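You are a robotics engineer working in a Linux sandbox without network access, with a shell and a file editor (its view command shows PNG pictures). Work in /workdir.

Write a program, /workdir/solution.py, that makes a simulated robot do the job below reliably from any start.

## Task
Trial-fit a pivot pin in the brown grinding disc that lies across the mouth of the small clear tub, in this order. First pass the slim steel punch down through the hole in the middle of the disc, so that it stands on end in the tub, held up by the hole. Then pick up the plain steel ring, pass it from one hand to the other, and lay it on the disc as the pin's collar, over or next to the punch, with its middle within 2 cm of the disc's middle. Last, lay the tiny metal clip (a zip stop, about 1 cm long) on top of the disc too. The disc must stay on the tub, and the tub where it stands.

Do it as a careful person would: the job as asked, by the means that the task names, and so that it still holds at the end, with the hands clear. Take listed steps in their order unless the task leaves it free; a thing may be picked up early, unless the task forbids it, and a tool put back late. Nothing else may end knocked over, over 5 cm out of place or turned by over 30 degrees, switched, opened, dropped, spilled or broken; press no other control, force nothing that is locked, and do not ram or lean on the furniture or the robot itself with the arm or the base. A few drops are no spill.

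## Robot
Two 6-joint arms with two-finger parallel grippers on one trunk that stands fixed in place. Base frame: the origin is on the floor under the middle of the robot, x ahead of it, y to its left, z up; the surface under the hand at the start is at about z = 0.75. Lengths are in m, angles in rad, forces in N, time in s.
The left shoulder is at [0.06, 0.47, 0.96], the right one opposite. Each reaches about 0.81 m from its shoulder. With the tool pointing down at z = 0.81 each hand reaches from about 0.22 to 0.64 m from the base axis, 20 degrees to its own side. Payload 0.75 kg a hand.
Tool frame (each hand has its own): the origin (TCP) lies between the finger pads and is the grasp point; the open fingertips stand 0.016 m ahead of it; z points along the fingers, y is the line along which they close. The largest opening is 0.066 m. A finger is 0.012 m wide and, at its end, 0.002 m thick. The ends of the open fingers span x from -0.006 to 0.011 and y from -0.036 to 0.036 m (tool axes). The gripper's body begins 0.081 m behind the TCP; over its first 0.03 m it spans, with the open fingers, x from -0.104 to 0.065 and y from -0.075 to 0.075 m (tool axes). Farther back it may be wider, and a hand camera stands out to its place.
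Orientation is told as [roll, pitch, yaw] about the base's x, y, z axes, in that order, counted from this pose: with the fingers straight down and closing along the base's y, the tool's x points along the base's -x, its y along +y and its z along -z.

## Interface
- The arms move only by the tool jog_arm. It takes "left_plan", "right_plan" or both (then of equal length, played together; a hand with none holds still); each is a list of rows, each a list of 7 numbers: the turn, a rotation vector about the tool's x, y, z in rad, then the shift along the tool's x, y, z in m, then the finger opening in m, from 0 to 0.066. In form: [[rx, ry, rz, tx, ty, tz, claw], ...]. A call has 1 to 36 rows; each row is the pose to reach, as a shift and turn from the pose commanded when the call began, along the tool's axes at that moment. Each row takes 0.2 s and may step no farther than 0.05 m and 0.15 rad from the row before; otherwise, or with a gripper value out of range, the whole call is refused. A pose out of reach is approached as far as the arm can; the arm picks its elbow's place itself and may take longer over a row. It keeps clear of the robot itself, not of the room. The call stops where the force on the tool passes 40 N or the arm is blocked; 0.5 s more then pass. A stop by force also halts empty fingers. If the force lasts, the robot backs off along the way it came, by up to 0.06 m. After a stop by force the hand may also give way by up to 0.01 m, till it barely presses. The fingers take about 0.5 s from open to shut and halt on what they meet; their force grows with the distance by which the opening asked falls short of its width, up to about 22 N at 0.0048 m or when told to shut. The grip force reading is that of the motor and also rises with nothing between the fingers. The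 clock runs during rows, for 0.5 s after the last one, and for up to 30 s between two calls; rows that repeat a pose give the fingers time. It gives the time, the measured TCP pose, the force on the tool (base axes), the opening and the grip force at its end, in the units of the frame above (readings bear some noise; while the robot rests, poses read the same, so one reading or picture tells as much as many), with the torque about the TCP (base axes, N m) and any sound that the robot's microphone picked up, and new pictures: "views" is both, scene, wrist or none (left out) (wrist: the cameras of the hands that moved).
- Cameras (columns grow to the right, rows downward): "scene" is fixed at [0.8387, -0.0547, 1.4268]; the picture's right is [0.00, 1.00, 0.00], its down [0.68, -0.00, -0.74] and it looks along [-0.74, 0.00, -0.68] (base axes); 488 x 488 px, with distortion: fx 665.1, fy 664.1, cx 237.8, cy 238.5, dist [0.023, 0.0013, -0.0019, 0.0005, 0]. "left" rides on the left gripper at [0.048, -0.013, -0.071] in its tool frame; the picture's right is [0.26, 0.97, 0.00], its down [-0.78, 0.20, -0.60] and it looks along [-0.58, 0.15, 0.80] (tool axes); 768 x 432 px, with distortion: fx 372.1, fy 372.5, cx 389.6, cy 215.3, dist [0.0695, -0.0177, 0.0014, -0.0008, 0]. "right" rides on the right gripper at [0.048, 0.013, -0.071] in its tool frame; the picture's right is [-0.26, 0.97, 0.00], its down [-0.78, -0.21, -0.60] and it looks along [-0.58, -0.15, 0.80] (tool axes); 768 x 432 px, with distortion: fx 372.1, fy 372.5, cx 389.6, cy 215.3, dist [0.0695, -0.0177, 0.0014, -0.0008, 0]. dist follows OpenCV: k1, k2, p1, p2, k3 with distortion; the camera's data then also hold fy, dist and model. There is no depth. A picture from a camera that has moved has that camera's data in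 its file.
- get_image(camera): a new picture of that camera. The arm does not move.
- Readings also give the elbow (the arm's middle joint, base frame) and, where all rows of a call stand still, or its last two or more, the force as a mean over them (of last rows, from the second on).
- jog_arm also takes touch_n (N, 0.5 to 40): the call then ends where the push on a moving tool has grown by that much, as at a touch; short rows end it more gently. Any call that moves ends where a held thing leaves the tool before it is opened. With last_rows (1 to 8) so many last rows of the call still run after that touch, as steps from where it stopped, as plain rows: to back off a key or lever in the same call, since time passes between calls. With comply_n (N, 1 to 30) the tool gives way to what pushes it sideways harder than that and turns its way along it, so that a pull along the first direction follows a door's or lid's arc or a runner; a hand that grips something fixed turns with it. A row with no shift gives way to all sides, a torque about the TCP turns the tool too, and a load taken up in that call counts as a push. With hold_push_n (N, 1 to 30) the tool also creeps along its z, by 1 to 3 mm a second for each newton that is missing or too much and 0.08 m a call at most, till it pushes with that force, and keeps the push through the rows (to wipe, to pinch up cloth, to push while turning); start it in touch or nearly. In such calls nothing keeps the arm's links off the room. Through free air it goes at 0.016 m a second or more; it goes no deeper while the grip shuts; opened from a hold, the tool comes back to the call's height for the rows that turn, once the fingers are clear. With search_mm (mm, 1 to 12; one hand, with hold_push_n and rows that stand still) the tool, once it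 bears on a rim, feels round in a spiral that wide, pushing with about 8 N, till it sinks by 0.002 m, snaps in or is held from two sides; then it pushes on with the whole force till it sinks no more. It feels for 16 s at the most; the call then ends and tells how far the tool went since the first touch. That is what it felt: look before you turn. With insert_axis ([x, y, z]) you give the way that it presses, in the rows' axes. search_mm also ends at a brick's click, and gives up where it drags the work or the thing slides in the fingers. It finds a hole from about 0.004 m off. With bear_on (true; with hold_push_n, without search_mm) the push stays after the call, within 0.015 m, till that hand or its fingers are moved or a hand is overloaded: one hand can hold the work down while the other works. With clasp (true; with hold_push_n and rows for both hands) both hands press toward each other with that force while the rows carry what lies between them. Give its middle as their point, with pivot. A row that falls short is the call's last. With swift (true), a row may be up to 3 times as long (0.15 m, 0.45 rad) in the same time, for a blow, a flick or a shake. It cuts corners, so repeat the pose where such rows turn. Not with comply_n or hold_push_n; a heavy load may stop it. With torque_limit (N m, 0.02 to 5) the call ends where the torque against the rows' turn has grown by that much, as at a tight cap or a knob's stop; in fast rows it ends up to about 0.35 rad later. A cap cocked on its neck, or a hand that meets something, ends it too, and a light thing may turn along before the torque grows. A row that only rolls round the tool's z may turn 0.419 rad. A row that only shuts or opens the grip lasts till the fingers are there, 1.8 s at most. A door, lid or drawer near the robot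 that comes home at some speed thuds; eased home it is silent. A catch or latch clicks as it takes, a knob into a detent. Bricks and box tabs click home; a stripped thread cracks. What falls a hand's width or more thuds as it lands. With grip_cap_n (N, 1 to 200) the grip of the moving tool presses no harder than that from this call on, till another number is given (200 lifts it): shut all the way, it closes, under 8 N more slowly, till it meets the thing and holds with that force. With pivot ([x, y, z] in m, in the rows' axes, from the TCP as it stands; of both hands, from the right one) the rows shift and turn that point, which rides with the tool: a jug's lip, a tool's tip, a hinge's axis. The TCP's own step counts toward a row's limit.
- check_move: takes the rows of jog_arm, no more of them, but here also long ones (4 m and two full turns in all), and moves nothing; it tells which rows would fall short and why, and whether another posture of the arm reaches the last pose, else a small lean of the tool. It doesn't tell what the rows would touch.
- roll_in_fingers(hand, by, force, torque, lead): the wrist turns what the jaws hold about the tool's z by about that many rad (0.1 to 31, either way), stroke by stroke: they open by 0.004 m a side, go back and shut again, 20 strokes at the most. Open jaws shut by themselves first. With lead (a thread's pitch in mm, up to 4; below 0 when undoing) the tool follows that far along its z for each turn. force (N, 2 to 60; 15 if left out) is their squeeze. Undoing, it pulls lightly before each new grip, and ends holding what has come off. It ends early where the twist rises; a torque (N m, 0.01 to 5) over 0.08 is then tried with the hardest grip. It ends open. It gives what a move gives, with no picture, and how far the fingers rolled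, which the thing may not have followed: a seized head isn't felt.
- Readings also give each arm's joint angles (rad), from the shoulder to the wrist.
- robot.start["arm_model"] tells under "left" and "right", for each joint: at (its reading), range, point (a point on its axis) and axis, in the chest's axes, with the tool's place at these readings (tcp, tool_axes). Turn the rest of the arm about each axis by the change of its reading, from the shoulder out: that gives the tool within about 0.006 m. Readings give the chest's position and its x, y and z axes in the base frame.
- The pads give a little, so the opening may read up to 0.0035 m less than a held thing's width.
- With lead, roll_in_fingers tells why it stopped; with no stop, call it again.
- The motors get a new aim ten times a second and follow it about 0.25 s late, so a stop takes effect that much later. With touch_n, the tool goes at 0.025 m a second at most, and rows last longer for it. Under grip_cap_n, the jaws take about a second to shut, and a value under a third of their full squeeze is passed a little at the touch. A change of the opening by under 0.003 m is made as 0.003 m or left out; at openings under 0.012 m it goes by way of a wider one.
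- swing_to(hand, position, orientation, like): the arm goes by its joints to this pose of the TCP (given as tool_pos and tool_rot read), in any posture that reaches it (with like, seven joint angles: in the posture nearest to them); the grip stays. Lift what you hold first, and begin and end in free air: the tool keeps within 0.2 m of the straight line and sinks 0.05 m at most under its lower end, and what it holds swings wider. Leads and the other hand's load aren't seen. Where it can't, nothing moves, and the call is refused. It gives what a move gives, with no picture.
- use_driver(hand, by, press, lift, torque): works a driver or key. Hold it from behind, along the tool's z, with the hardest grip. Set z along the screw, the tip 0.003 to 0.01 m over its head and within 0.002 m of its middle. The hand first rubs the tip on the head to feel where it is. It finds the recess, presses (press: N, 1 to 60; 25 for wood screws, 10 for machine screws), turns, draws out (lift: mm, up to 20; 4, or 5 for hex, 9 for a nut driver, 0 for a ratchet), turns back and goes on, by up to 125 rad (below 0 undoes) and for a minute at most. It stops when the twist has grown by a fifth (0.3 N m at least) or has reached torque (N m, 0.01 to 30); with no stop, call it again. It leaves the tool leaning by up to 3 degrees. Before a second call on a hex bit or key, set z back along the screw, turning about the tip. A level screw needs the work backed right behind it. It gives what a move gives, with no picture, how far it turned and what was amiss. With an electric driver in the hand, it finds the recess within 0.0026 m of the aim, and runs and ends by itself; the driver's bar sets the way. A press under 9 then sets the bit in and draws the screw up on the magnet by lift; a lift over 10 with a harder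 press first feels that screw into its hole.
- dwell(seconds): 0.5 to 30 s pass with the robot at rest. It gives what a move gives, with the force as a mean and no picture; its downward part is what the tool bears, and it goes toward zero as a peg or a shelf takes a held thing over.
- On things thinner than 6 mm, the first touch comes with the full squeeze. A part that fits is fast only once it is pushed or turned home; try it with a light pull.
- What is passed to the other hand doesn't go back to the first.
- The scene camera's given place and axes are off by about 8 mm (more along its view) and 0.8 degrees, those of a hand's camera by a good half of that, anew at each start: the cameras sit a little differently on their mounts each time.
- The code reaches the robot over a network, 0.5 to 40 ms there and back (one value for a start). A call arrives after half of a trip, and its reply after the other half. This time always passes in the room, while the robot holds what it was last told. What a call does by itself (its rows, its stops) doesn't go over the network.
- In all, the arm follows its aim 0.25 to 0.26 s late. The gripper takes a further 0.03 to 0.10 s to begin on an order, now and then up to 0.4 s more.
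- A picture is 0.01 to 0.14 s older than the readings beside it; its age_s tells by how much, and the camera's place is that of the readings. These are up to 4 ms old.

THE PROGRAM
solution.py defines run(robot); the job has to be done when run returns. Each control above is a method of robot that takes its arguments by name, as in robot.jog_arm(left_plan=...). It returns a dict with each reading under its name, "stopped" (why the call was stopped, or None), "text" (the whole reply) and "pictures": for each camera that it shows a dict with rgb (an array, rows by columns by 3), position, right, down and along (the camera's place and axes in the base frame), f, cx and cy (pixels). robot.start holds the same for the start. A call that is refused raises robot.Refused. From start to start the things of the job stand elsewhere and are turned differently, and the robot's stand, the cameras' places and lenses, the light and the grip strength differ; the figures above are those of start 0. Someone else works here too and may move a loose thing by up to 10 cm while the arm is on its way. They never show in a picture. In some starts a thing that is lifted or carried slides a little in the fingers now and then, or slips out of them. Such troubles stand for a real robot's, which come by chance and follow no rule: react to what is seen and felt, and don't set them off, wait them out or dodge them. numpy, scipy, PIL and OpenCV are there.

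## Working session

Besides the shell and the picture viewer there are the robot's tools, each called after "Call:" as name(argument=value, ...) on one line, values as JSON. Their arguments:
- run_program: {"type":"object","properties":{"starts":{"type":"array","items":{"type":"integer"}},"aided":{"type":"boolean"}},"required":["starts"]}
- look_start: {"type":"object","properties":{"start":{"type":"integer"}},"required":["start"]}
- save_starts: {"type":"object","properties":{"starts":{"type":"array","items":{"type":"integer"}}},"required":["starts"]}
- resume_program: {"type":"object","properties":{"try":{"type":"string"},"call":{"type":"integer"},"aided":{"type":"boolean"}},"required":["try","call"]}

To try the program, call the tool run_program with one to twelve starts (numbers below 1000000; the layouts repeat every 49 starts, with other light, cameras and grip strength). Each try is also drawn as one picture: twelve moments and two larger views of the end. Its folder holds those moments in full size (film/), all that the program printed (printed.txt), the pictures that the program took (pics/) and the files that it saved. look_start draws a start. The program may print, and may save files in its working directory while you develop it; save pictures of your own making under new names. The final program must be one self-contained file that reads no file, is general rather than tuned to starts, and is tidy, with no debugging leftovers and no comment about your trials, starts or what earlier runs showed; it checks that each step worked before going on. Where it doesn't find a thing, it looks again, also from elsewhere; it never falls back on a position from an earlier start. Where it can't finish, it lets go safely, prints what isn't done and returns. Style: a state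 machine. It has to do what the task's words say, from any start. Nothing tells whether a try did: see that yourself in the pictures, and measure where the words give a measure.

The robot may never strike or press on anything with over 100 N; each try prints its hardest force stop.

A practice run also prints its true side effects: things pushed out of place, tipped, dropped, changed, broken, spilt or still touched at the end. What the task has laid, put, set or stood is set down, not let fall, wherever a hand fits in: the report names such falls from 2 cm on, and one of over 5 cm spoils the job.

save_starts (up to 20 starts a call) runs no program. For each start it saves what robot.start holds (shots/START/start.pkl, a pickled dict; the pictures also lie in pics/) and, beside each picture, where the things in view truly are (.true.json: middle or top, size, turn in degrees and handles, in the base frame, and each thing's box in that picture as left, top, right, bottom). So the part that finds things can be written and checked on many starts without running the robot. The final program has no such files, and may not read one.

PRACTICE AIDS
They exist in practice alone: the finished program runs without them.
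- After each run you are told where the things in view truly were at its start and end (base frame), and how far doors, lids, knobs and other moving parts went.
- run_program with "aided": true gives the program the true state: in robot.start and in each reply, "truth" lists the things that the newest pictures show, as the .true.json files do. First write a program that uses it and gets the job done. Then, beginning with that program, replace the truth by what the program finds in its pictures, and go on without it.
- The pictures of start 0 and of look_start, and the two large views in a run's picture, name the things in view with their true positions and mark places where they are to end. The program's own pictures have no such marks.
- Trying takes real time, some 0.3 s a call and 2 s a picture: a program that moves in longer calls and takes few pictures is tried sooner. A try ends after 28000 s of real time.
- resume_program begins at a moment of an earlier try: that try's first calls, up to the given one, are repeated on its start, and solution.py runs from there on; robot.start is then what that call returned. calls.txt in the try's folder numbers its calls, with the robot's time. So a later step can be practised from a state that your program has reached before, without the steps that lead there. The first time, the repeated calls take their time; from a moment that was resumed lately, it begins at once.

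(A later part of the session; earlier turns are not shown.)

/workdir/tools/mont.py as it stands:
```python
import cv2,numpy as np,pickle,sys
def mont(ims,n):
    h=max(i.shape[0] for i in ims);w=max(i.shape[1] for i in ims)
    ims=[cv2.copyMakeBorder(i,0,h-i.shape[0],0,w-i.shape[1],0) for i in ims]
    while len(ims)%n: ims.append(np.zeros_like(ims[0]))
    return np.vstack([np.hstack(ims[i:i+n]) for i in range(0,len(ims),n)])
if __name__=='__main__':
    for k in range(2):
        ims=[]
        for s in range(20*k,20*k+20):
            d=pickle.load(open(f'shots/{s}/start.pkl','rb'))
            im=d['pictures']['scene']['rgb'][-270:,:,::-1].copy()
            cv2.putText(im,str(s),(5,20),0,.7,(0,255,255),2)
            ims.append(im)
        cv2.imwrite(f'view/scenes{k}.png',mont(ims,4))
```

```bash
cd /workdir && cat src/30_room.py src/40_eyes.py
```

```text
# --------------------------------------------------------------------------
# Keeping clear

def box_points(low, high, step):
    spans = [np.linspace(a, b, int(np.ceil((b - a) / step)) + 1) for a, b in zip(low, high)]
    points = np.stack(np.meshgrid(*spans), -1).reshape(-1, 3)
    return points[((points == low) | (points == high)).any(1)]


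HAND_BODY = np.vstack([box_points([-0.045, -0.075, -0.130], [0.065, 0.075, -0.097], 0.02),
                       box_points([-0.104, -0.040, -0.150], [-0.045, 0.040, -0.097], 0.02),
                       box_points([0.030, -0.030, -0.097], [0.065, 0.030, -0.078], 0.02),
                       box_points([-0.040, -0.040, -0.260], [0.040, 0.040, -0.130], 0.04)])


def finger_points(opening):
    """Points along the edges of both fingers, in the tip frame."""
    back = np.linspace(0, 0.09, 16)[:, None, None]
    ends = np.array([[0.005, 0.0, 0], [0.005, 0.002, 0], [-0.005, 0.0, 0], [-0.005, 0.002, 0]])
    slopes = np.array([[0.2, 0.1, -1], [0.2, 0.435, -1], [-0.36, 0.1, -1], [-0.36, 0.435, -1]])
    one = (ends + back * slopes).reshape(-1, 3) + opening / 2 * Y
    return np.vstack([one, one * [1, -1, 1]])


class Room:
    """What a hand must not run into: the table, the robot's own platform, the tub, the other hand."""

    def __init__(self, arms):
        self.arms = arms
        self.disc = self.home = np.array([0.45, 0.0, DISC_TOP])  # where it is, and where it was first seen
        self.top = DISC_TOP + BUSH_RISE  # of what stands in the middle of the disc
        self.chance = np.random.default_rng(0)

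    def other(self, arm):
        return self.arms[1 - self.arms.index(arm)]

    def nearest(self, point):
        return min(self.arms, key=lambda arm: apart(arm.shoulder, point))

    def from_middle(self, points):
        return np.hypot(np.maximum(apart(points, self.disc) - BUSH_RADIUS, 0),
                        np.maximum(points[:, 2] - self.top, 0))

    def distance(self, points):
        """From each point to the nearest fixed thing other than the table."""
        platform = np.hypot(*np.maximum(points[:, [0, 2]] - PLATFORM_EDGE, 0).T)
        tub = np.hypot(np.maximum(apart(points, self.disc) - TUB_RADIUS, 0), np.maximum(points[:, 2] - DISC_TOP, 0))
        bases = [apart(points, arm.shoulder) - BASE_RADIUS for arm in self.arms]
        return np.min([platform, tub, self.from_middle(points), *bases], axis=0)

    def from_store(self, points):
        x, y, z = points.T
        return min(np.maximum(np.minimum(y - self.home[1] + right, ahead - x), z - top).min()
                   for right, ahead, top in STORES)

    def crowding(self, tip, opening=None):
        """How tight it is for a hand at work; the fingers count only if their opening is given."""
        body, fingers = carry(tip, HAND_BODY), np.inf
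        if opening is not None:
            measure = self.from_middle if tip[2, 3] > DISC_TOP - 0.01 else self.distance
            fingers = measure(carry(tip, finger_points(opening))).min()
        free = min(self.distance(body).min(), body[:, 2].min() - TABLE)
        if fingers < 0.001 or free < 0.01:
            return np.inf
        return max(1 - fingers / 0.01, 0) + max(1 - free / 0.03, 0) + 30 * max(-self.from_store(body), 0)

    def leeway(self, arm, tip):
        """How far a hand in transit, with what it holds, is from everything, wherever the tub may be."""
        points = carry(tip, np.vstack([HAND_BODY, arm.front()]))
        between = cdist(points[::2], self.other(arm).hull()[::2]).min() - 0.015
        return min(self.distance(points).min(), between,
                   points[:, 2].min() - self.top + 0.03, self.from_store(points) + 0.03)

    def arch(self, arm, start, goal, bulge, margin):
        """Postures from one to another along a way that bulges so, or None if it leaves too little leeway."""
        ends = [min(margin, self.leeway(arm, arm.real.end(q)) - 0.004) for q in (start, goal)]
        knots, path = sweep(start, goal, 2 * np.linalg.norm(bulge)), []
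        for part, q in zip(np.linspace(0, 1, len(knots) + 1)[1:], knots):
            tip = shifted(arm.real.end(q), bulge * np.sin(np.pi / 2 * min(1, 4 * part, 4 - 4 * part)))
            q = arm.real.solve(tip, q)
            if not arm.within_limits(q, 0.1) or self.leeway(arm, tip) < np.interp(part, (0.3, 0.7), ends):
                return None
            path.append(q)
        return path

    def route(self, arm, goal, margin):
        """Postures that lead to the goal: straight, arching up or aside, or by way of the parking place."""
        bulges = [rise * Z for rise in (0, 0.015, 0.03, 0.05, 0.08)]
        bulges += [size * unit(0.7 * Z + 0.7 * arm.side * Y + self.chance.uniform(-1, 1, 3))
                   for size in np.linspace(0.03, 0.2, 60)]
        for knots in ([arm.q, goal], [arm.q, arm.parked, goal]):
            legs = [next(filter(None, (self.arch(arm, a, b, bulge, margin) for bulge in bulges)), None)
                    for a, b in zip(knots, knots[1:])]
            if all(legs):
                return sum(legs, [])
        raise Setback(f"there is no clear way for the {arm.name} arm")

    def travel(self, arm, goal, margin=0.025):
        """Takes the hand to a pose; the other one makes way unless it holds something."""
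        q = arm.posture(goal)
        if q is None:
            raise Setback(f"the {arm.name} arm cannot reach that far")
        if not self.other(arm).held:
            self.park(self.other(arm))
        arm.follow(self.route(arm, q, margin))

    def park(self, arm):
        if np.abs(arm.q - arm.parked).max() > 0.05:
            arm.follow(self.route(arm, arm.parked, 0.025))

    def withdraw(self, arm):
        """Takes the hand away from the other one and up into free air."""
        if np.linalg.norm(gap(arm.tip, self.other(arm).tip)[:3]) < 0.05:
            arm.glide(arm.tip @ pose(-0.05 * Z), 0.006, free=False)
        lacking = self.top + 0.02 - carry(arm.tip, arm.front())[:, 2].min()
        if lacking > 0:
            arm.glide(shifted(arm.tip, lacking * Z), 0.006, free=False)
        if arm.adrift:
            arm.anchor(arm.q)
        if not arm.held and arm.claw < WIDE_OPEN:
            arm.grip(WIDE_OPEN)

    def vantage(self, arm, target, away, slope, earlier=()):
        """A pose whose camera looks down on the target at about that slope, unlike the earlier views."""
        other, aim = self.other(arm), inverse(arm.gaze())
        in_the_way, closing = target - other.hull(), other.tip[:3, 1]
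        options = []
        for azimuth, steeper in itertools.product(np.arange(0, 2 * np.pi, np.pi / 10), (0, 0.15, 0.3, -0.15)):
            sight = heading(azimuth) * np.cos(slope + steeper) - Z * np.sin(slope + steeper)
            beside = np.linalg.norm(np.cross(in_the_way[in_the_way @ sight > 0.005], sight), axis=1)
            cost = (3 * abs(steeper) + 3 * max(1 - beside.min(initial=1) / 0.015, 0)
                    + sum(12 * max(sight @ unit(target - view.eye) - 0.75, 0) for view in earlier))
            if other.held is RING:  # it shows only through the gap between the fingers
                cost += 8 * abs(abs(sight @ closing) - 0.35)
            for roll, farther in itertools.product(np.arange(0, 2 * np.pi, np.pi / 5), (0, 0.035, 0.07, 0.11)):
                axes = axes_along(sight, heading(azimuth + np.pi / 2)) @ turn(roll * Z)
                tip = pose(target - (away + farther) * sight, axes) @ aim
                way = np.linalg.norm(gap(arm.tip, tip) * [1, 1, 1, 0.2, 0.2, 0.2])
                options.append((cost + 15 * farther + way + self.chance.uniform(0, 0.3), tip))

        def surcharge(tip):
            strain = arm.strain(tip)
            clear = strain < 3 and min(self.leeway(arm, shifted(tip, up * Z)) for up in (0, 0.04)) > 0.022
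            return strain if clear else np.inf

        tip = cheapest(options, surcharge)
        if tip is None:
            raise Setback(f"the {arm.name} hand finds no place to look from")
        return tip


# --------------------------------------------------------------------------
# Looking

LOW, STEEP = 0.5, 1.0  # slopes of the line of sight
FAINT, CLEAR = 0.4, 0.55  # scores that are worth a closer look, and that settle the matter


class Eyes:
    """Finds the disc and the things, always in fresh pictures."""

    def __init__(self, robot, room):
        self.robot, self.room = robot, room
        self.scene_shift = np.zeros(3)
        self.last_seen = {}
        self.doubts = []  # places where a thing seemed to lie but was not found or not caught

    def look(self, arm, target, away, slope, earlier=()):
        if not self.room.other(arm).held:
            self.room.park(self.room.other(arm))
        self.room.travel(arm, self.room.vantage(arm, target, away, slope, earlier))
        return arm.look()

    def disc_from_afar(self):
        """Roughly where the scene camera sees the disc, or None."""
        scene = View(self.robot.get_image(camera="scene")["pictures"]["scene"])
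        middle = spot_disc(scene, np.array([0.45, 0.0, 0.0]), 0.3)
        return None if middle is None else middle + self.scene_shift

    def locate_disc(self):
        """Finds the disc anew, with the scene camera or else from high above."""
        middle, views = self.disc_from_afar(), []
        while middle is None:
            if len(views) == 4:
                raise Setback("the disc is not to be seen")
            views.append(self.look(self.room.arms[len(views) // 2], self.room.disc, 0.35, STEEP, views))
            middle = spot_disc(views[-1], self.room.disc, 0.3)
        self.room.disc = middle

    def mount_camera(self, arm):
        """Measures where the camera sits, by the fingers in its pictures."""
        views = [View(self.robot.start["pictures"][arm.name])]
        for aside in (0, 0.1, -0.1, 0.05):
            self.room.travel(arm, shifted(arm.real.end(arm.parked), aside * Y + abs(aside) * X))
            views.append(arm.look())
            camera = find_fingers(views)
            if camera is not None:
                arm.camera = camera
                return
        raise Setback(f"the {arm.name} camera does not show the fingers")

    def outlooks(self, arm, count):
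        """Turns of the hand, with distances, that show the disc from postures unlike each other."""
        room, outlooks, postures = self.room, [], []
        for yaw, lean, roll, away in room.chance.uniform([-1.3, -0.3, -2.9, 0.16], [1.3, 1.35, 2.9, 0.22], (2500, 4)):
            axes = tool_axes(arm.outward(room.disc) + yaw, lean, roll)
            tip = arm.facing(axes, room.disc, away)
            q = arm.posture(tip) if len(outlooks) < 100 and (tip @ arm.camera)[2, 2] < -0.6 else None
            if q is not None and q[2] > 1.0 and abs(q[3]) < 1.9 and room.leeway(arm, tip) > 0.05:
                outlooks.append((axes, away))
                postures.append(q * [3, 3, 2, 1, 1.5, 0.6])
        if len(outlooks) < count:
            raise Setback(f"the disc is too far from the {arm.name} arm")
        postures = np.array(postures)
        chosen = [np.linalg.norm(postures - postures.mean(0), axis=1).argmin()]
        while len(chosen) < count:
            chosen.append(cdist(postures, postures[chosen]).min(1).argmax())
        return [outlooks[i] for i in chosen[:1] + sorted(chosen[1:], key=lambda i: postures[i, 5])]

    def calibrate_arms(self):
        """Looks at the disc from many postures and fits the arms' links to what was seen."""
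        room, sightings, guess = self.room, [], self.room.disc
        for arm in room.arms:
            arm.real = Chain(arm.design)
        for arm in room.arms:
            for axes, away in self.outlooks(arm, 7):
                tip = arm.facing(axes, room.disc, away)
                if arm.posture(tip) is None:
                    continue
                room.travel(arm, tip)
                view = arm.look()
                frame = find_disc(view, room.disc, tilt=0.1)
                if frame is not None:
                    sightings.append((arm, view.q, inverse(view.pose) @ frame))
                    room.disc = calibrate(room.arms, sightings, guess)
            room.park(arm)
        for arm in room.arms:
            misses = [np.linalg.norm((arm.real.end(q) @ arm.camera @ seen)[:3, 3] - room.disc)
                      for looker, q, seen in sightings if looker is arm]
            if len(misses) < 4 or max(misses) > 0.003:
                raise Setback(f"the {arm.name} arm's sightings of the disc do not agree")
        middle = self.disc_from_afar()
        if middle is not None:
            if apart(middle, guess) > 0.008:
                raise Setback("the tub has been moved")
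            self.scene_shift += room.disc - middle

    def study_disc(self, arm, slope, rise=0.0):
        """Two views of the disc from different sides, made to agree on where it is."""
        room, views = self.room, []
        for _ in range(6):
            view = self.look(arm, room.disc + rise * Z, 0.17, slope, views)
            frame = find_disc(view, room.disc)
            if frame is None:
                middle = self.disc_from_afar()
                if middle is not None and apart(middle, room.disc) > 0.015:
                    room.disc = middle
                continue
            if not views or np.linalg.norm(frame[:3, 3] - room.disc) > 0.007:
                room.disc, views = frame[:3, 3], []
            view.pose = shifted(view.pose, room.disc - frame[:3, 3])
            views.append(view.read())
            if len(views) == 2:
                return views
        raise Setback("the disc is not to be seen well")

    def punch_head(self, views):
        """Where the top of the standing punch is from the disc's middle, by low views, or None."""
        upright = pose(self.room.disc + PUNCH_PROUD * Z, axes_along(X, -Z))
        frame, score = HEAD.refine(views, upright, [0.001, 0.01, 0.01, 0, 0.22, 0.22], 4000, trust=0.02)
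        return frame[:3, 3] - self.room.disc if score > 0.22 else None

    def on_disc(self, shape, views):
        """The frame of a thing that lies on the disc, by steep views, or None."""
        disc = self.room.disc
        if shape is RING:
            level = pose(disc + (BUSH_RISE + RING_WIRE) * Z)
            frame, score = RING.refine([view.read() for view in views], level,
                                       [0.035, 0.035, 0.0015, 0.15, 0.15, 0], 8000, trust=0.01)
            return frame if score > 0.35 else None
        found = [frame for view in views for frame, _ in shape.candidates(view, disc, 0.005, 2)]
        frame, score = max((shape.refine(views, frame, [0.002, 0.002, 0.001, 0, 0, 0.1], 300) for frame in found),
                           key=lambda fit: fit[1])
        return frame if score > CLEAR and apart(frame[:3, 3], disc) < DISC_RADIUS else None

    def on_table(self, view):
        """Prepares a view for finding things on the table, and notes if the tub has been moved."""
        room = self.room
        frame = find_disc(view, room.disc)
        if frame is not None and apart(frame[:3, 3], room.disc) > 0.007:
            room.disc = frame[:3, 3]
        rim = room.disc + TUB_RADIUS * heading(np.arange(0, 2 * np.pi, 0.3))
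        view.mask(np.vstack([rim, (rim - room.disc) * 0.85 + [*room.disc[:2], TABLE]]))
        view.mask(box_points([0.0, -0.7, TABLE], [PLATFORM_EDGE[0], 0.7, PLATFORM_EDGE[1]], 0.04))
        return view

    def confirm(self, shape, near):
        """The frame of a thing that lies on the table about there, by two close looks, or None."""
        arm, near, views = self.room.nearest(near), np.r_[near[:2], TABLE], []
        for _ in range(2):
            views.append(self.on_table(self.look(arm, near, 0.17, STEEP - 0.1, views)))
        best, least = None, CLEAR
        for found in [frame for view in views for frame, _ in shape.candidates(view, near, 0.02, 1)]:
            for frame in (found, found @ pose(axes=turn(np.pi * Z))):
                fits = [shape.refine([view], frame, [0.005, 0.005, 0, 0, 0, 0.1], 600) for view in views]
                score = np.mean([fit[1] for fit in fits])
                if score > least:
                    best, least = max(fits, key=lambda fit: fit[1])[0], score
        return best

    def search(self, shape, side):
        """Looks over the table until the thing is found: where it was last seen, then on that side, then all over."""
        room = self.room
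        cells = level_grid(np.array([0.5, 0.0, TABLE]), 0.5, 0.02)
        reach = np.min([apart(cells, arm.shoulder) for arm in room.arms], axis=0)
        chances = np.where((cells[..., 1] - room.disc[1]) * side > 0, 1.0, 0.1)
        chances *= np.where(np.abs(cells[..., 1]) < 0.37, 1, 0.2) * np.where(reach < 0.68, 1, 0.3)
        if shape in self.last_seen:
            chances += 30 * np.exp(-(apart(cells, self.last_seen[shape]) / 0.1) ** 2)
            if apart(self.last_seen[shape], room.disc) < TUB_RADIUS + 0.03:
                frame = self.on_disc(shape, self.study_disc(room.nearest(room.disc), STEEP))
                if frame is not None:
                    return frame
        chances *= (cells[..., 0] > 0.25) & (np.abs(cells[..., 1] - room.home[1]) < 0.48) & (reach < 0.75)
        chances *= apart(cells, room.disc) > TUB_RADIUS
        views = []
        for _ in range(20):
            target = cells.reshape(-1, 3)[(blur(chances, 3) * (chances > 0)).argmax()]
            views.append(self.on_table(self.look(room.nearest(target), target, 0.26, STEEP, views[-1:])))
            for frame, score in shape.candidates(views[-1], target, 0.16, 4):
                doubted = sum(apart(frame[:3, 3], place) < 0.015 for place in self.doubts)
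                if score > FAINT + 0.2 * doubted and frame[0, 3] > 0.21:
                    found = self.confirm(shape, frame[:3, 3])
                    if found is not None:
                        self.last_seen[shape] = found[:3, 3]
                        return found
                    self.doubts.append(frame[:3, 3])
            shown = views[-1].sees(cells[..., None, :] + 0.015 * heading(np.arange(4) * np.pi / 2)) == 1
            near = (np.linalg.norm(cells - views[-1].eye, axis=-1) < 0.36) & (apart(cells, target) < 0.18)
            chances *= np.where(shown & near, 0.1, np.where(apart(cells, target) < 0.05, 0.7, 1))
        self.doubts.clear()
        raise Lost(f"the {shape.name} is not to be found")
```

```bash
cd /workdir && sed -n 1,330p src/50_job.py
```

```text
# --------------------------------------------------------------------------
# Grips

def low_grasp(point, height, yaw, lean):
    """The tip pose that has a finger corner on the surface and a point that high above it well within the pads."""
    slant = abs(lean)
    behind = height * np.tan(slant + (0.2 if lean > 0 else 0.35))
    ahead = min(height / max(np.tan(slant), 1e-6), 0.0098 / np.cos(slant) + height * np.tan(0.27 - slant))
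    forward = heading(yaw) * (1 if lean > 0 else -1)
    corner = point - height * Z - (ahead - behind) / 2 * forward
    end = pose(corner + 0.0049 * (np.cos(slant) * forward + np.sin(slant) * Z), tool_axes(yaw, lean))
    return end @ pose(-PAD_AHEAD * Z)


def grasps(shape, frame):
    """Ways to take a lying thing, as (cost, tip pose, opening before the grip)."""
    middle, along, leans = frame[:3, 3], bearing(frame[:3, 0]), np.radians(np.arange(-36, 41, 4))
    if shape is PUNCH:
        # Held under its head with the fingers slanting toward its tip, it can be stood upright.
        neck = carry(frame, (0.007 - PUNCH_LENGTH / 2) * X)
        for lean, skew in itertools.product(np.radians([12, 16, 20, 25, 30]), (0, -0.2, 0.2)):
            yield 3 * abs(skew) + abs(lean - 0.38), low_grasp(neck, shape.height, along + np.pi + skew, -lean), 0.024
        for lean, way in itertools.product(leans, (0, np.pi)):
            yield 4 + abs(lean), low_grasp(middle, shape.height, along + way, lean), 0.024
    elif shape is RING:
        for lean, yaw in itertools.product(leans, np.arange(0, 2 * np.pi, np.pi / 10)):
            for opening in (0.038, 0.03):
                yield 2 * abs(lean) + 50 * (0.038 - opening), low_grasp(middle, shape.height, yaw, lean), opening
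    else:
        for lean, quarter in itertools.product(leans, range(4)):
            tip = low_grasp(middle, 0.0018, along + quarter * np.pi / 2, lean)
            for opening in (0.022, 0.016):
                yield 2 * abs(lean) + quarter % 2 + 80 * (0.022 - opening), tip, opening


def levelled(arm, axis):
    """The hand's present axes, turned the short way until an axis of what it holds points down."""
    now = arm.tip[:3, :3] @ arm.hold[:3, :3] @ axis
    across = np.cross(now, -Z)
    return turn(across * np.arccos(np.clip(-now[2], -1, 1)) / max(np.linalg.norm(across), 1e-9)) @ arm.tip[:3, :3]


def resting(arm, axes, place):
    """The tip pose, turned as given, that has the held thing over a place and nothing lower than it."""
    middle, lowest = axes @ arm.hold[:3, 3], (arm.front() @ axes[2]).min() - 0.002
    return pose(place - [middle[0], middle[1], lowest], axes)


# --------------------------------------------------------------------------
# The job

HOVER = 0.07  # above the table, before and after a grip
PATIENCE = 56  # in states


class Job:
    """The state machine. Each state is a method that returns the next state."""

    def __init__(self, robot):
        readings = dict(robot.start)
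        self.robot = robot
        self.arms = [Arm(robot, readings, name) for name in ("left", "right")]
        self.room = Room(self.arms)
        self.eyes = Eyes(robot, self.room)
        self.calibrated = False
        self.receiver = None  # the hand that the ring was passed to
        self.head = self.ring = np.zeros(3)  # from the disc's middle
        self.undone = [PUNCH, RING, CLIP]
        self.tries_in_hand = 0
        self.patience = PATIENCE

    def run(self):
        state = self.prepare
        while state and self.patience > 0:
            state = self.step(state)
        if state:
            for state in (self.recover, self.put_down) * 2 + (self.recover, self.finish):
                if self.holder or state != self.put_down:
                    self.step(state)
        print("not done: " + ", ".join(shape.name for shape in self.undone) if self.undone else "all done")

    def step(self, state):
        print(state.__name__.replace("_", " "))
        self.patience -= 1
        try:
            return state()
        except (Setback, self.robot.Refused) as trouble:
            print("setback:", trouble)
            self.patience -= getattr(trouble, "weight", 1) - 1
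            return self.recover

    @property
    def holder(self):
        return next((arm for arm in self.arms if arm.held), None)

    # States

    def prepare(self):
        for arm in self.arms:
            arm.anchor(arm.parked)
        for arm in self.arms:
            self.eyes.mount_camera(arm)
        self.eyes.locate_disc()
        self.room.home = self.room.disc
        self.eyes.calibrate_arms()
        self.calibrated = True
        return self.fetch_punch

    def fetch_punch(self):
        self.fetch(PUNCH, {arm: 0 for arm in self.arms}, side=1)
        return self.fit_punch if self.punch_goal() is not None else self.put_down

    def fit_punch(self):
        arm = self.holder
        goal = self.line_up(self.punch_goal, (0.056, 0.049), [0.012, 0.006, 0.012, 0, 0.35, 0.06])
        if arm.lower(shifted(goal, 0.034 * Z), 0.003) > 0.005:
            raise Setback("the punch has missed the hole")
        arm.settle(shifted(goal, 0.032 * Z), 0.003)
        if arm.lower(goal, 0.003) > 0.008:
            raise Setback("the punch does not go down")
        self.room.top = DISC_TOP + PUNCH_PROUD
        self.release(0.045 * Z - 0.02 * goal[:3, 2])
        return self.inspect

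    def fetch_ring(self):
        givers = {arm: 8 * self.slant(self.room.other(arm)) for arm in self.arms}
        self.fetch(RING, {self.receiver: 0} if self.receiver else givers, side=1)
        return self.lay_ring if self.receiver else self.pass_ring

    def pass_ring(self):
        giver = self.holder
        taker = self.room.other(giver)
        offer, grip = self.meeting(giver, taker)
        self.room.travel(giver, offer)
        giver.relax()
        ring, views = giver.tip @ giver.hold, []
        self.room.travel(taker, shifted(ring @ grip, 0.06 * ring[:3, 2]), 0.015)
        for back, aside in ((0.06, 0.025), (0.03, -0.015)):
            taker.glide(shifted(ring @ grip @ pose(aside * X), back * ring[:3, 2]))
            views.append(taker.look().read())
        giver.check_grip()
        ring, score = RING.refine(views, giver.tip @ giver.hold, [0.007, 0.006, 0.006, 0.05, 0.4, 0], 6000, trust=0.06)
        if score < 0.15:
            raise Setback("the ring does not show in the hand")
        giver.hold = inverse(giver.tip) @ ring
        taker.grip(0.04)
        for back, pace in ((0.012, 0.006), (0.0, 0.003)):
            ring = giver.tip @ giver.hold
            taker.settle(shifted(ring @ grip, back * ring[:3, 2]), pace)
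        taker.relax()
        taker.squeeze = RING.squeeze
        taker.grip(0, 6)
        if not taker.fits(RING):
            raise Setback("the other hand has not caught the ring")
        taker.held, taker.hold, self.receiver = RING, inverse(taker.tip) @ ring @ pose(axes=turn(np.pi * X)), taker
        taker.hold[1, 3] = 0
        giver.let_go()
        giver.glide(shifted(giver.tip, -0.05 * ring[:3, 2]), 0.006)
        giver.grip(WIDE_OPEN)
        taker.check_grip()
        self.tries_in_hand = 0
        return self.lay_ring

    def lay_ring(self):
        arm = self.holder
        goal = self.line_up(self.ring_goal, (0.028, 0.009), [0.007, 0.007, 0.007, 0.35, 0.35, 0])
        if arm.lower(goal, 0.002) > 0.006:
            raise Setback("the ring does not go down")
        self.release(0.04 * Z)
        return self.inspect

    def fetch_clip(self):
        self.fetch(CLIP, {arm: 4 * self.slant(arm) for arm in self.arms}, side=-1)
        return self.lay_clip

    def lay_clip(self):
        arm, room = self.holder, self.room
        goal, disc = self.clip_goal(), room.disc
        room.travel(arm, arm.facing(goal[:3, :3], disc, 0.19))
        frame = find_disc(arm.look(), disc)
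        if frame is None or apart(frame[:3, 3], disc) > 0.007:
            self.eyes.locate_disc()
            raise Setback("the disc is not where it was")
        room.disc = frame[:3, 3]
        goal = shifted(goal, room.disc - disc)
        room.travel(arm, shifted(goal, 0.04 * Z), 0.015)
        arm.settle(shifted(goal, 0.008 * Z), 0.005)
        arm.check_grip()
        arm.lower(goal, 0.002)
        self.release(0.04 * Z, 0.008)
        return self.inspect

    def inspect(self):
        """Sees what is on the disc as it should be, and goes on with the first thing that is not."""
        arm, eyes = self.room.nearest(self.room.disc), self.eyes
        self.undone = [PUNCH, RING, CLIP]
        head = eyes.punch_head(eyes.study_disc(arm, LOW, 0.01))
        if head is None:
            return self.fetch_punch
        self.head, self.room.top = head, DISC_TOP + PUNCH_PROUD
        self.undone.remove(PUNCH)
        if not self.receiver:
            return self.fetch_ring
        views = eyes.study_disc(arm, STEEP + 0.1)
        ring = eyes.on_disc(RING, views)
        if ring is None or apart(ring[:3, 3], self.room.disc) > 0.018:
            return self.fetch_ring
        self.ring = ring[:3, 3] - self.room.disc
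        self.undone.remove(RING)
        if CLIP not in eyes.last_seen or eyes.on_disc(CLIP, views) is None:
            return self.fetch_clip
        self.undone.remove(CLIP)
        return self.finish

    def recover(self):
        """Gets both hands clear, then goes on with what is still well held or takes stock."""
        for arm in self.arms:
            if arm.held:
                arm.grip(0, 3)
                if arm.opening < 0.001:
                    self.eyes.last_seen[arm.held], arm.held = arm.tip[:3, 3], None
            if not arm.held and arm.claw == 0:
                arm.let_go()
        for arm in sorted(self.arms, key=lambda arm: arm is self.holder):
            self.room.withdraw(arm)
        arm = self.holder
        if arm is None:
            return self.inspect if self.calibrated else self.prepare
        self.tries_in_hand += 1
        if not arm.fits(arm.held) or self.tries_in_hand > 1:
            return self.put_down
        return {PUNCH: self.fit_punch, RING: self.lay_ring if self.receiver else self.pass_ring,
                CLIP: self.lay_clip}[arm.held]

    def put_down(self):
        """Lays what is held on a free place of the table, so that it can be taken better."""
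        arm, room = self.holder, self.room
        middle = np.r_[(arm.shoulder + 0.47 * heading(arm.outward(room.disc) + 0.33 * arm.side))[:2], TABLE]
        view = self.eyes.on_table(self.eyes.look(arm, middle, 0.26, STEEP))
        others = [frame[:3, 3] for shape in self.undone if shape is not arm.held
                  for frame, score in shape.candidates(view, middle, 0.12, 2) if score > FAINT]
        flat = levelled(arm, Z)
        options = []
        for place in level_grid(middle, 0.08, 0.02).reshape(-1, 3):
            free = min([room.distance(place[None])[0]] + [apart(place, other) for other in others])
            unseen = 1 - view.sees(place + 0.035 * heading(np.arange(8) * np.pi / 4))
            cost = (5 * apart(place, middle) + 60 * max(0.07 - free, 0) + 2 * unseen
                    + 20 * max(WELL_ON_TABLE - place[0], 0))
            options.append((cost + 10, resting(arm, tool_axes(arm.outward(place)), place)))
            for yaw in np.arange(0, 2 * np.pi, np.pi / 8):
                tip = resting(arm, turn(yaw * Z) @ flat, place)
                along = (tip @ arm.hold)[:3, 0] @ heading(arm.outward(place))
                options.append((cost + 2 * abs(along) * (arm.held is PUNCH), tip))
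        goal = cheapest(options, lambda tip: arm.strain(tip, shifted(tip, HOVER * Z)) + room.crowding(tip, 0.03))
        if goal is None:
            raise Setback("there is no free place on the table")
        room.travel(arm, shifted(goal, (HOVER + 0.01) * Z))
        for height in (0.05, 0.04, 0.03, 0.02, 0.01, 0.0):
            if arm.lower(shifted(goal, height * Z), 0.004) > 0.005:
                break
        arm.relax()
        self.release(HOVER * Z)
        return self.inspect

    def finish(self):
        for arm in self.arms:
            self.room.park(arm)

    # Steps that the states share

    def fetch(self, shape, arms, side):
        """Finds a thing, makes sure from just above it that it still lies there, and picks it up.

        `arms` tells which arms may do so, and what speaks against each.
        """
        room, eyes, unsure = self.room, self.eyes, None
        for _ in range(5):
            frame = eyes.search(shape, side)
            arm, tip, opening = self.best_grasp(shape, frame, arms)
            room.travel(arm, shifted(tip, HOVER * Z))
            view, disc = arm.look(), room.disc
            if frame[2, 3] < DISC_TOP - 0.01:
                eyes.on_table(view)
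            seen, score = shape.refine([view.read(frame[:3, 3])], frame, [0.006, 0.006, 0, 0, 0, 0.1], 1500, 0.03)
            if score > FAINT and room.disc is disc:
                tip, frame = shifted(tip, seen[:3, 3] - frame[:3, 3]), seen
                break
            if unsure is not None and apart(unsure, frame[:3, 3]) < 0.005:
                break
            unsure = frame[:3, 3]
        else:
            raise Setback(f"the {shape.name} does not stay in view")
        eyes.doubts.append(frame[:3, 3])
        arm.grip(opening)
        arm.settle(shifted(tip, 0.009 * Z), 0.008)
        for depth in (0.0025, 0.005):
            if arm.lower(shifted(tip, -depth * Z), 0.002) > 0.0012:
                break
        if arm.tip[2, 3] > tip[2, 3] + 0.0055:
            raise Setback("the fingers have come down on something")
        arm.relax()
        arm.squeeze = shape.squeeze
        arm.grip(0, 6)
        if not arm.fits(shape):
            raise Setback(f"the fingers have not caught the {shape.name}: they read {arm.opening:.4f} m")
        along = tip[:3, 0] if tip[:3, 0] @ frame[:3, 0] > 0 else -tip[:3, 0]  # the fingers square it up
        arm.held, arm.hold = shape, inverse(arm.tip) @ pose(frame[:3, 3], axes_along(-Z, along))
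        arm.hold[1, 3] = 0
        eyes.doubts.clear()
        self.tries_in_hand = 0
        room.withdraw(arm)
        arm.check_grip()

    def best_grasp(self, shape, frame, arms):
        def surcharge(choice):
            arm, tip, opening = choice
            return arm.strain(tip, shifted(tip, HOVER * Z)) + self.room.crowding(tip, opening)

        choice = cheapest([(cost + arms[arm], (arm, tip, opening)) for cost, tip, opening in grasps(shape, frame)
                           for arm in arms], surcharge)
        if choice is None:
            raise Setback(f"no hand can get at the {shape.name}")
        return choice

    def release(self, retreat, widen=0.014):
        arm = self.holder
        self.eyes.last_seen[arm.held] = arm.tip[:3, 3]
        arm.let_go(widen)
```

```bash
cd /workdir && sed -n 331,700p src/50_job.py; cat src/dev.py; cat tools/mk.sh
```

```text
        arm.glide(shifted(arm.tip, retreat), 0.005, free=False)
        self.room.withdraw(arm)

    def line_up(self, plan, heights, spread):
        """Brings the held thing close over its place, corrected by what the other hand sees. Returns the goal."""
        arm, room, (hover, close) = self.holder, self.room, heights
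        for _ in range(3):
            goal = plan()
            if goal is None:
                break
            room.travel(arm, shifted(goal, (hover + 0.015) * Z), 0.02)
            arm.settle(shifted(goal, hover * Z), 0.005, within=0.002)
            arm.relax()
            views = self.eyes.study_disc(room.other(arm), LOW, 0.03)
            arm.check_grip()
            frame, score = arm.held.refine(views, arm.tip @ arm.hold, spread, 8000, trust=0.04)
            if score < 0.15:
                raise Setback(f"the {arm.held.name} does not show in the hand")
            arm.hold = inverse(arm.tip) @ frame
            if arm.held is RING:
                head = self.eyes.punch_head(views)
                self.head = self.head if head is None else head
            goal = plan(turns=[0.0])
            if goal is not None and np.linalg.norm(gap(arm.tip, shifted(goal, hover * Z)) * [1, 1, 1, .06, .06, .06]) < 0.018:
                arm.settle(shifted(goal, hover * Z), 0.005)
                arm.settle(shifted(goal, close * Z), 0.003)
                return goal
        raise Setback(f"the {arm.held.name} cannot be lined up as it is held")

    def punch_goal(self, turns=np.arange(-np.pi, np.pi, 0.1)):
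        """The pose that holds the punch upright in the hole, its tip just above the tub's floor, or None."""
        arm, options = self.holder, []
        middle = self.room.disc + (PUNCH_PROUD + 0.005 - PUNCH_LENGTH / 2) * Z
        for yaw in turns:
            axes = turn(yaw * Z) @ levelled(arm, X)
            tip = pose(middle - axes @ arm.hold[:3, 3], axes)
            lacking = self.room.disc[2] + 0.005 - carry(tip, finger_points(0.022))[:, 2].min()
            if lacking < 0.01:
                options.append((0.05 * abs(yaw), shifted(tip, max(lacking, 0) * Z)))
        return cheapest(options, lambda tip: arm.strain(tip, shifted(tip, 0.07 * Z)) + self.room.crowding(tip))

    def ring_goal(self, turns=np.arange(-np.pi, np.pi, 0.2)):
        """The pose that holds the ring about level round the punch's head, just above the bush, or None."""
        arm, options = self.holder, []
        place = self.room.disc + [*self.head[:2], BUSH_RISE + 0.001]
        outward = np.cross(heading(arm.outward(place)), Z)
        watched = heading(self.room.other(arm).outward(place))
        for yaw, lean in itertools.product(turns, (0, 0.1, 0.2, 0.3, 0.45)):
            axes = turn(lean * outward) @ turn(yaw * Z) @ levelled(arm, Z)
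            options.append((0.05 * abs(yaw) + 5 * lean + abs(axes[:, 1] @ watched), resting(arm, axes, place)))
        return cheapest(options, lambda tip: arm.strain(tip, shifted(tip, 0.045 * Z)) + self.room.crowding(tip))

    def clip_goal(self):
        """The pose that holds the clip just above the disc, clear of the ring and the punch."""
        arm, room, options = self.holder, self.room, []
        flat, outward = levelled(arm, Z), np.cross(heading(arm.outward(room.disc)), Z)
        angles = np.arange(-np.pi, np.pi, np.pi / 6)
        for where, yaw, lean in itertools.product(heading(angles), angles, (0, 0.15, 0.3, 0.45, 0.6, 0.8)):
            tip = resting(arm, turn(lean * outward) @ turn(yaw * Z) @ flat, room.disc + 0.029 * where + 0.001 * Z)
            options.append((2 * lean + 0.05 * abs(yaw) + 40 * (0.02 + where @ self.ring), tip))
        goal = cheapest(options, lambda tip: room.crowding(tip, arm.opening + 0.008) + arm.strain(
            tip, shifted(tip, 0.04 * Z), arm.facing(tip[:3, :3], room.disc, 0.19)))
        if goal is None:
            raise Setback("the clip cannot be laid as it is held")
        return goal

    def slant(self, arm):
        """How far the fingers should lean for the arm to reach over the disc."""
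        disc = self.room.disc
        return min(np.radians(np.arange(64, -1, -4)),
                   key=lambda lean: 2 * lean + arm.strain(pose(disc, tool_axes(arm.outward(disc), lean))))

    def meeting(self, giver, taker):
        """Where the ring is offered, and the taker's tip pose in the ring's frame.

        The hands meet face to face with their fingers crossed, low, and where the taker could
        pick the ring up again. The taker comes at the slant with which it will reach over the disc.
        """
        room, lean, options = self.room, self.slant(taker), []
        for x, y, z, yaw, pitch, roll in room.chance.uniform([0.36, -0.2, 0.87, -0.9, -0.4, -np.pi],
                                                             [0.58, 0.2, 0.95, 0.9, 0.4, np.pi], (1500, 6)):
            ring = pose([x, y, z], tool_axes(yaw - giver.side * np.pi / 2, np.pi / 2 + pitch, roll))
            cost = (10 * (z - 0.87) + 10 * max(0.1 - apart([x, y], room.disc), 0)
                    + 10 * max(apart([x, y], taker.shoulder) - 0.6, 0) + 15 * max(WELL_ON_TABLE - x, 0))
            for way in (1, -1):
                grip = pose(axes=turn(np.pi * X) @ turn(way * np.pi / 2 * Z) @ turn(-lean * Y)) @ pose(0.007 * Z)
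                options.append((cost, (ring @ inverse(giver.hold), grip)))

        def surcharge(choice):
            offer, grip = choice
            ring = offer @ giver.hold
            tips = [ring @ grip, shifted(ring @ grip @ pose(0.025 * X), 0.06 * ring[:3, 2])]
            points = np.vstack([carry(tip, np.vstack([HAND_BODY, finger_points(0.04)])) for tip in tips + [offer]])
            if min(room.distance(points).min(), points[:, 2].min() - TABLE, room.from_store(points) + 0.02) < 0.025:
                return np.inf
            return giver.strain(offer) + taker.strain(*tips)

        choice = cheapest(options, surcharge)
        if choice is None:
            raise Setback("the hands find no place to meet")
        return choice


def run(robot):
    Job(robot).run()


import pickle as _pickle, traceback as _tb, time as _time, sys as _sys, builtins as _bi
np.set_printoptions(suppress=True, linewidth=200, precision=2)
def mm(v): return np.round(np.asarray(v) * 1e3, 1)
def twist_text(t): return f'{mm(t[:3])} {np.round(np.degrees(t[3:]), 1)}'
TRUE = {'punch': 'steel punch', 'head of the punch': 'steel punch', 'ring': 'steel ring', 'clip': 'zip stop'}
class Recorder:
    def __init__(s, robot):
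        s._r = robot; s.start = robot.start; s.Refused = robot.Refused; s.log = []; s.truth = {}; s.marks = []; s.t = 0; s.job = None; s.old = None, None
        s._truth(robot.start); s.f = open('trace.txt', 'w'); s.last_truth = {}
    def _truth(s, r):
        if r.get('truth'):
            s.last_truth = {t['name']: t for t in r['truth']}
            for n, t in s.last_truth.items():
                old = s.truth.get(n)
                if old and n in ('steel punch', 'steel ring', 'zip stop', 'grinding disc', 'small lidded tub') and hasattr(s, 'f') and np.linalg.norm(np.subtract(old['centre'], t['centre'])) > 0.0015 and t['centre'][2] < .807:
                    s.say('TRUTH', n, old['centre'], '->', t['centre'], t.get('yaw'), t.get('tilt'))
            s.truth.update(s.last_truth)
    def say(s, *a): _bi.print(f'{len(s.log):3d} {s.t:5.0f}', *a, file=s.f, flush=True)
    def __getattr__(s, name):
        def call(**kw):
            try: r = getattr(s._r, name)(**kw)
            except s.Refused as e:
                s.log.append((name, kw, str(e))); raise
            s.log.append((name, kw, r)); s.t = r.get('time', s.t); s._truth(r)
            if name == 'jog_arm': s.in_hand(r)
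            return r
        return call
    def in_hand(s, r):
        job = s.job; arm = job and job.holder
        if not arm or TRUE[arm.held.name] not in s.last_truth or 'grinding disc' not in s.truth: return
        arm.readings.update(r); t = s.last_truth[TRUE[arm.held.name]]
        p = carry(inverse(arm.tip), t['centre'] + np.r_[job.room.disc[:2] - s.truth['grinding disc']['centre'][:2], 0])
        old = s.old
        if old[0] != (arm.name, arm.held) or np.linalg.norm(old[1] - p) > .0022:
            s.say('  in hand', arm.held.name, mm(p), 'believed', mm(arm.hold[:3, 3]), 'open', mm(arm.opening)); s.old = (arm.name, arm.held), p
    def save(s): _pickle.dump(dict(start=s.start, log=s.log, marks=s.marks), open('log.pkl', 'wb'))
REC = None
def print(*a):
    REC.say('==', *a)
    if 'setback' in a[0] or 'done' in a[0]: _bi.print(f'[{len(REC.log)}]', *a)
def _callers():
    f, out = _sys._getframe(2), []
    while f:
        n = f.f_code.co_name
        if n == 'step': break
        if n[0] not in '<_' and n != 'look': out.append(n)
        f = f.f_back
    return out[::-1]
_look = Arm.look
def _marked_look(self):
    v = _look(self)
    REC.marks.append(dict(call=len(REC.log) - 1, arm=self.name, pose=v.pose, tip=self.tip, q=v.q, opening=v.opening, hold=self.hold,
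                          truth=dict(REC.last_truth), tag='/'.join(_callers())))
    return v
Arm.look = _marked_look
_refine = Shape.refine
def _traced_refine(self, views, frame, spread, count, trust=0.0):
    f, s = _refine(self, views, frame, spread, count, trust)
    c = _callers()
    if 'candidates' not in c and c[-1] != 'confirm' and (c[-1] != 'on_disc' or self is RING or s > .4):
        t = REC.truth.get(TRUE[self.name])
        REC.say(' ', c[-1], self.name, '%.2f' % s, 'at', mm(f[:3, 3]), 'moved', twist_text(gap(np.eye(4), inverse(frame) @ f)), '' if t is None else f"err {mm(f[:3, 3] - t['centre'])}")
    return f, s
Shape.refine = _traced_refine
_cand = Shape.candidates
def _traced_cand(self, view, middle, half, count):
    r = _cand(self, view, middle, half, count); t = REC.truth.get(TRUE[self.name])
    if _callers()[-1] in ('search', 'put_down'):
        REC.say('  cands', self.name, mm(middle[:2]), [f"{s:.2f}{'*' if t and apart(f[:3, 3], t['centre']) < .012 else ''}" for f, s in r])
    return r
Shape.candidates = _traced_cand
_confirm = Eyes.confirm
def _traced_confirm(self, shape, near):
    f = _confirm(self, shape, near); t = REC.truth.get(TRUE[shape.name])
    REC.say('  confirm', shape.name, mm(near[:2]), None if f is None else (mm(f[:3, 3]), 'yaw %.0f' % np.degrees(bearing(f[:3, 0]))), '' if t is None or f is None else f"err {mm(f[:3, 3] - t['centre'])} true yaw {t.get('yaw')}")
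    return f
Eyes.confirm = _traced_confirm
PATIENCE = 30
REVERSE = False
_fetch = Job.fetch
def _dev_fetch(self, shape, arms, side):
    if REVERSE and shape is RING and len(arms) == 2:
        if not hasattr(self, 'moved'):
            _fetch(self, shape, {self.arms[0]: 0}, side); self.moved = True; arm = self.holder
            place = self.room.disc * [1, 1, 0] + [0.02, -0.11, TABLE]
            goal = cheapest([(0, resting(arm, turn(y * Z) @ levelled(arm, Z), place)) for y in np.arange(0, 6.3, .3)], lambda t: arm.strain(t, shifted(t, HOVER * Z)) + self.room.crowding(t, .03))
            self.room.travel(arm, shifted(goal, HOVER * Z)); arm.lower(goal, .004); self.release(HOVER * Z)
        arms = {self.arms[0]: 30, self.arms[1]: 0}
    return _fetch(self, shape, arms, side)
Job.fetch = _dev_fetch
_find_disc = find_disc
def find_disc(view, near, tilt=0.02):
    f = _find_disc(view, near, tilt); c = _callers()[-1]
    if c != 'on_table' and (c != 'calibrate_arms' or f is None) or (c == 'on_table' and f is not None and apart(f[:3, 3], near) > .005):
        t = REC.truth.get('grinding disc')
        REC.say('  disc', c, view.arm.name, None if f is None else (mm(f[:3, 3] - near), '' if t is None else mm(f[:3, 3] - np.r_[t['centre'][:2], DISC_TOP])), 'slope %.2f' % np.arcsin(-unit(near - view.eye)[2]))
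    return f
_settle, _lower, _grip, _best = Arm.settle, Arm.lower, Arm.grip, Job.best_grasp
def _traced_settle(self, goal, *a, **k):
    _settle(self, goal, *a, **k); REC.say('  settle', self.name, twist_text(gap(goal, self.tip)), 'q', self.q)
def _traced_lower(self, goal, *a, **k):
    r = _lower(self, goal, *a, **k); REC.say('  lower', self.name, twist_text(gap(goal, self.tip)), self.readings[self.name + '_wrist_force']); return r
def _traced_grip(self, width, *a, **k):
    before = self.tip; _grip(self, width, *a, **k)
    if width == 0: REC.say('  shut', self.name, mm(self.opening), 'tip', mm(self.tip[:3, 3]), 'drift', mm(gap(before, self.tip)[:3]))
def _traced_best(self, shape, frame, arms):
    arm, tip, o = _best(self, shape, frame, arms); REC.say('  grasp', arm.name, 'z', tip[:3, 2], 'x', tip[:3, 0], 'open', o, 'strain %.2f crowd %.2f' % (arm.strain(tip), self.room.crowding(tip, o))); return arm, tip, o
Arm.settle, Arm.lower, Arm.grip, Job.best_grasp = _traced_settle, _traced_lower, _traced_grip, _traced_best
def run(robot):
    global REC
    REC = Recorder(robot); t0 = _time.process_time()
    try: REC.job = Job(REC); REC.job.run()
    except Exception as e: _bi.print('CRASH', repr(e)); REC.say(_tb.format_exc())
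    finally:
        _bi.print('calls', len(REC.log), 'looks', len(REC.marks), 'time', REC.t, 'cpu %.0f' % (_time.process_time() - t0)); REC.save()
#!/bin/bash
# mk.sh dev|final
cd /workdir; if [ "$1" = final ]; then cat src/[0-9]*.py > solution.py; else cat src/[0-9]*.py src/dev.py > solution.py; fi; python3 -c "import ast;ast.parse(open('solution.py').read())"; wc -l solution.py
```

```bash
cd /workdir && cp -r src src_bak_1 && cat tools/sub.py && cat tools/mock.py && cat tools/ld.py
```

```text
def sub(p,*pairs):
    p='/workdir/'+p; s=open(p).read()
    for a,b in pairs:
        assert s.count(a)==1,(p,a,s.count(a))
        s=s.replace(a,b)
    open(p,'w').write(s)
"""Kinematic dry run of the planners, perception stubbed. usage: mock.py starts..."""
exec(open('/workdir/tools/ld.py').read())
import json,glob,traceback
def truth(n):
    T={}
    for f in glob.glob(f'/workdir/shots/{n}/**/*.true.json',recursive=True):
        j=json.load(open(f))
        for t in (j if isinstance(j,list) else j.get('things',[])): T.setdefault(t['name'],t)
    T.setdefault('zip stop',dict(centre=[.35,-.3,.75],yaw=0)); T.setdefault('steel ring',dict(centre=[.35,.2,.75],yaw=0)); T.setdefault('steel punch',dict(centre=[.45,.2,.75],yaw=0))
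    return T
class Mock:
    class Refused(Exception): pass
    def __init__(s,n,jitter):
        s.start=pickle.load(open(f'/workdir/shots/{n}/start.pkl','rb')); s.r={k:v for k,v in s.start.items()}; s.time=0; s.calls=0; s.looks=0
        T=truth(n); s.disc=np.r_[T['grinding disc']['centre'][:2],DISC_TOP]
        s.things={sh:pose(np.r_[T[nm]['centre'][:2],TABLE+sh.height],turn(np.radians(T[nm]['yaw']+180)*Z)) for sh,nm in((PUNCH,'steel punch'),(RING,'steel ring'),(CLIP,'zip stop'))}
        rng=np.random.default_rng(n+1000*jitter)
        if jitter:
            for sh in s.things:
                while 1:
                    f=shifted(s.things[sh],rng.uniform(.03,.1)*heading(rng.uniform(0,6.3))); f[:3,:3]=turn(rng.uniform(0,6.3)*Z)
                    if apart(f[:3,3],s.disc)>(.1 if sh is PUNCH else .075) and f[0,3]>.26 and f[1,3]>s.disc[1]-.3 and min(apart(f[:3,3],[.06,y]) for y in(.47,-.47))<.7: break
                s.things[sh]=f
        s.on=set(); s.minlee=1
    def put(s,arm,q):
        e=arm.motor.end(q); s.r[arm.name+'_joint angles']=np.insert(q,2,0); s.r[arm.name+'_tool_pos']=e[:3,3]; s.r[arm.name+'_tool_rot']=Rotation.from_matrix(e[:3,:3]@TOOL_DOWN).as_euler('xyz')
    def swing_to(s,hand,position,orientation,like):
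        s.put(s.job.arms[hand=='right'],np.delete(like,2)); return dict(s.r,stopped=None)
    def jog_arm(s,**k):
        k.pop('grip_cap_n',0); (n,rows),=k.items(); arm=s.job.arms[n=='right_plan']; s.time+=.5+.2*len(rows); s.calls+=1
        assert len(rows)<=36
        p=np.zeros(6)
        for r in rows:
            assert np.linalg.norm(np.array(r[3:6])-p[3:])<.05 and np.linalg.norm(turn_of(turn(r[:3])@turn(p[:3]).T))<.15,(r,p); p=np.array(r[:6])
        c=sys._getframe(1).f_locals['command']; sl=arm.slack(arm.q); q=arm.q; q=np.clip(q,c+sl[0],c+sl[1]); sl=arm.slack(q); q=np.clip(q,c+sl[0],c+sl[1]); arm.slack_bias*=0
        s.put(arm,q); w=rows[-1][6]
        if w==0: w={PUNCH:.0068,RING:.0212,CLIP:.004}[s.cur]
        s.r[arm.name+'_opening']=w
        return dict(s.r,stopped=None,text='')
    def get_image(s,camera): s.looks+=1; return dict(s.r,stopped=None)
def install(M):
    Shape.refine=lambda self,views,frame,*a,**k:(frame,1.)
    View.read=lambda self,*a:self
    Shape.candidates=lambda self,view,middle,half,count:[(f,1.) for sh,f in M.things.items() if sh is self and apart(f[:3,3],middle)<half*1.1+.01 and view.sees(f[:3,3])>0]
    globals()['find_fingers']=lambda views:views[-1].arm.camera
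    globals()['find_disc']=lambda view,near,tilt=0:pose(M.disc)
    Eyes.disc_from_afar=lambda self:M.disc.copy()
    Eyes.punch_head=lambda self,views:np.array([.003,.003,.0165]) if PUNCH in M.on else None
    Eyes.on_disc=lambda self,sh,views:pose(M.disc) if sh in M.on else None
_fetch,_release,_best=Job.fetch,Job.release,Job.best_grasp
def fetch(self,shape,arms,side):
    self.robot.cur=shape
    if os.environ.get('REV') and shape is RING and len(arms)==2: arms={self.arms[0]:30,self.arms[1]:0}
    _fetch(self,shape,arms,side)
def release(self,*a):
    M=self.robot; arm=self.holder; f=arm.tip@arm.hold
    if apart(f[:3,3],M.disc)<.04: M.on.add(arm.held)
    else: M.things[arm.held]=pose(np.r_[f[:2,3],TABLE+arm.held.height],turn(bearing(f[:3,0])*Z))
    M.out.append(f'{arm.name[0]}:{arm.strain(arm.tip):.1f}'); _release(self,*a)
def best(self,shape,frame,arms):
    arm,tip,o=_best(self,shape,frame,arms); self.robot.out.append(f'[{shape.name} {arm.name[0]} lean {np.degrees(np.arccos(-tip[2,2])):.0f} s{arm.strain(tip):.1f} c{self.room.crowding(tip,o):.1f}]'); return arm,tip,o
_meet=Job.meeting
def meet(self,g,t):
    o,gr=_meet(self,g,t); self.robot.out.append(f'meet {np.int32(100*(o@g.hold)[:3,3])} s{g.strain(o)+t.strain(o@g.hold@gr):.1f}'); return o,gr
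Job.meeting=meet
Job.fetch,Job.release,Job.best_grasp=fetch,release,best
import builtins
for a in sys.argv[1:]:
    n,j=(list(map(int,a.split(':')))+[0])[:2]; M=Mock(n,j); install(M); M.out=[]; t0=time.time()
    def print(*a):
        if 'setback' in a[0] or 'done' in a[0] or 'put' in a[0]: M.out.append(' '.join(map(str,a)))
    try: M.job=Job(M); M.job.run()
    except Exception: traceback.print_exc()
    builtins.print(a,' '.join(M.out)[:330],f'| t {M.time:.0f} calls {M.calls} looks {M.looks} cpu {time.time()-t0:.0f}',flush=True)
import pickle,sys,os,time,glob
sys.path.insert(0,'/workdir/tools')
from mont import mont
for f in sorted(os.listdir('/workdir/src')):
    if f[:2].isdigit(): exec(compile(open('/workdir/src/'+f).read(),'/workdir/src/'+f,'exec'))
np.set_printoptions(suppress=True,linewidth=200,precision=2)
def mm(v): return np.round(np.asarray(v)*1e3,1)
def load(d,want=''):
    L=pickle.load(open(d+'/log.pkl','rb')); out=[]
    for m in L['marks']:
        if want not in m['tag']: continue
        pic=L['log'][m['call']][2]['pictures'][m['arm']]
        v=View(pic,m['pose']); v.raw=pic['rgb']; v.tag=m['tag'].strip(); v.tip=m['tip']; v.opening=m['opening']; v.truth=m['truth']; v.name=m['arm']; v.call=m['call']+1; v.mark=m
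        v.mask_fingers(v.tip,v.opening); out.append(v)
    return out
def crop(v,P,half,zoom,marks=(),gain=1.):
    c=np.int32(np.round(v.project(P))); im=cv2.copyMakeBorder(v.raw[...,::-1],half+300,half+300,half+300,half+300,0); c=np.clip(c,-250,[1000,700])
    im=im[c[1]+300:c[1]+300+2*half,c[0]+300:c[0]+300+2*half]; im=cv2.resize(np.uint8(np.clip(im*gain,0,255)),None,fx=zoom,fy=zoom,interpolation=cv2.INTER_CUBIC)
    for pts,col in marks:
        for u in v.project(pts): cv2.circle(im,tuple(np.int32(np.round(((u-c+half+.5)*zoom-.5)*16))),16,col,-1,cv2.LINE_AA,4)
    return im
def label(im,t): cv2.putText(im,t,(2,12),0,.42,(0,0,255),1); return im
def register(v):
    """shift the view so that the disc is at its true place"""
    D=np.r_[v.truth['grinding disc']['centre'][:2],DISC_TOP]; f=find_disc(v,D)
    if f is not None: v.pose=shifted(v.pose,D-f[:3,3])
    return D
```

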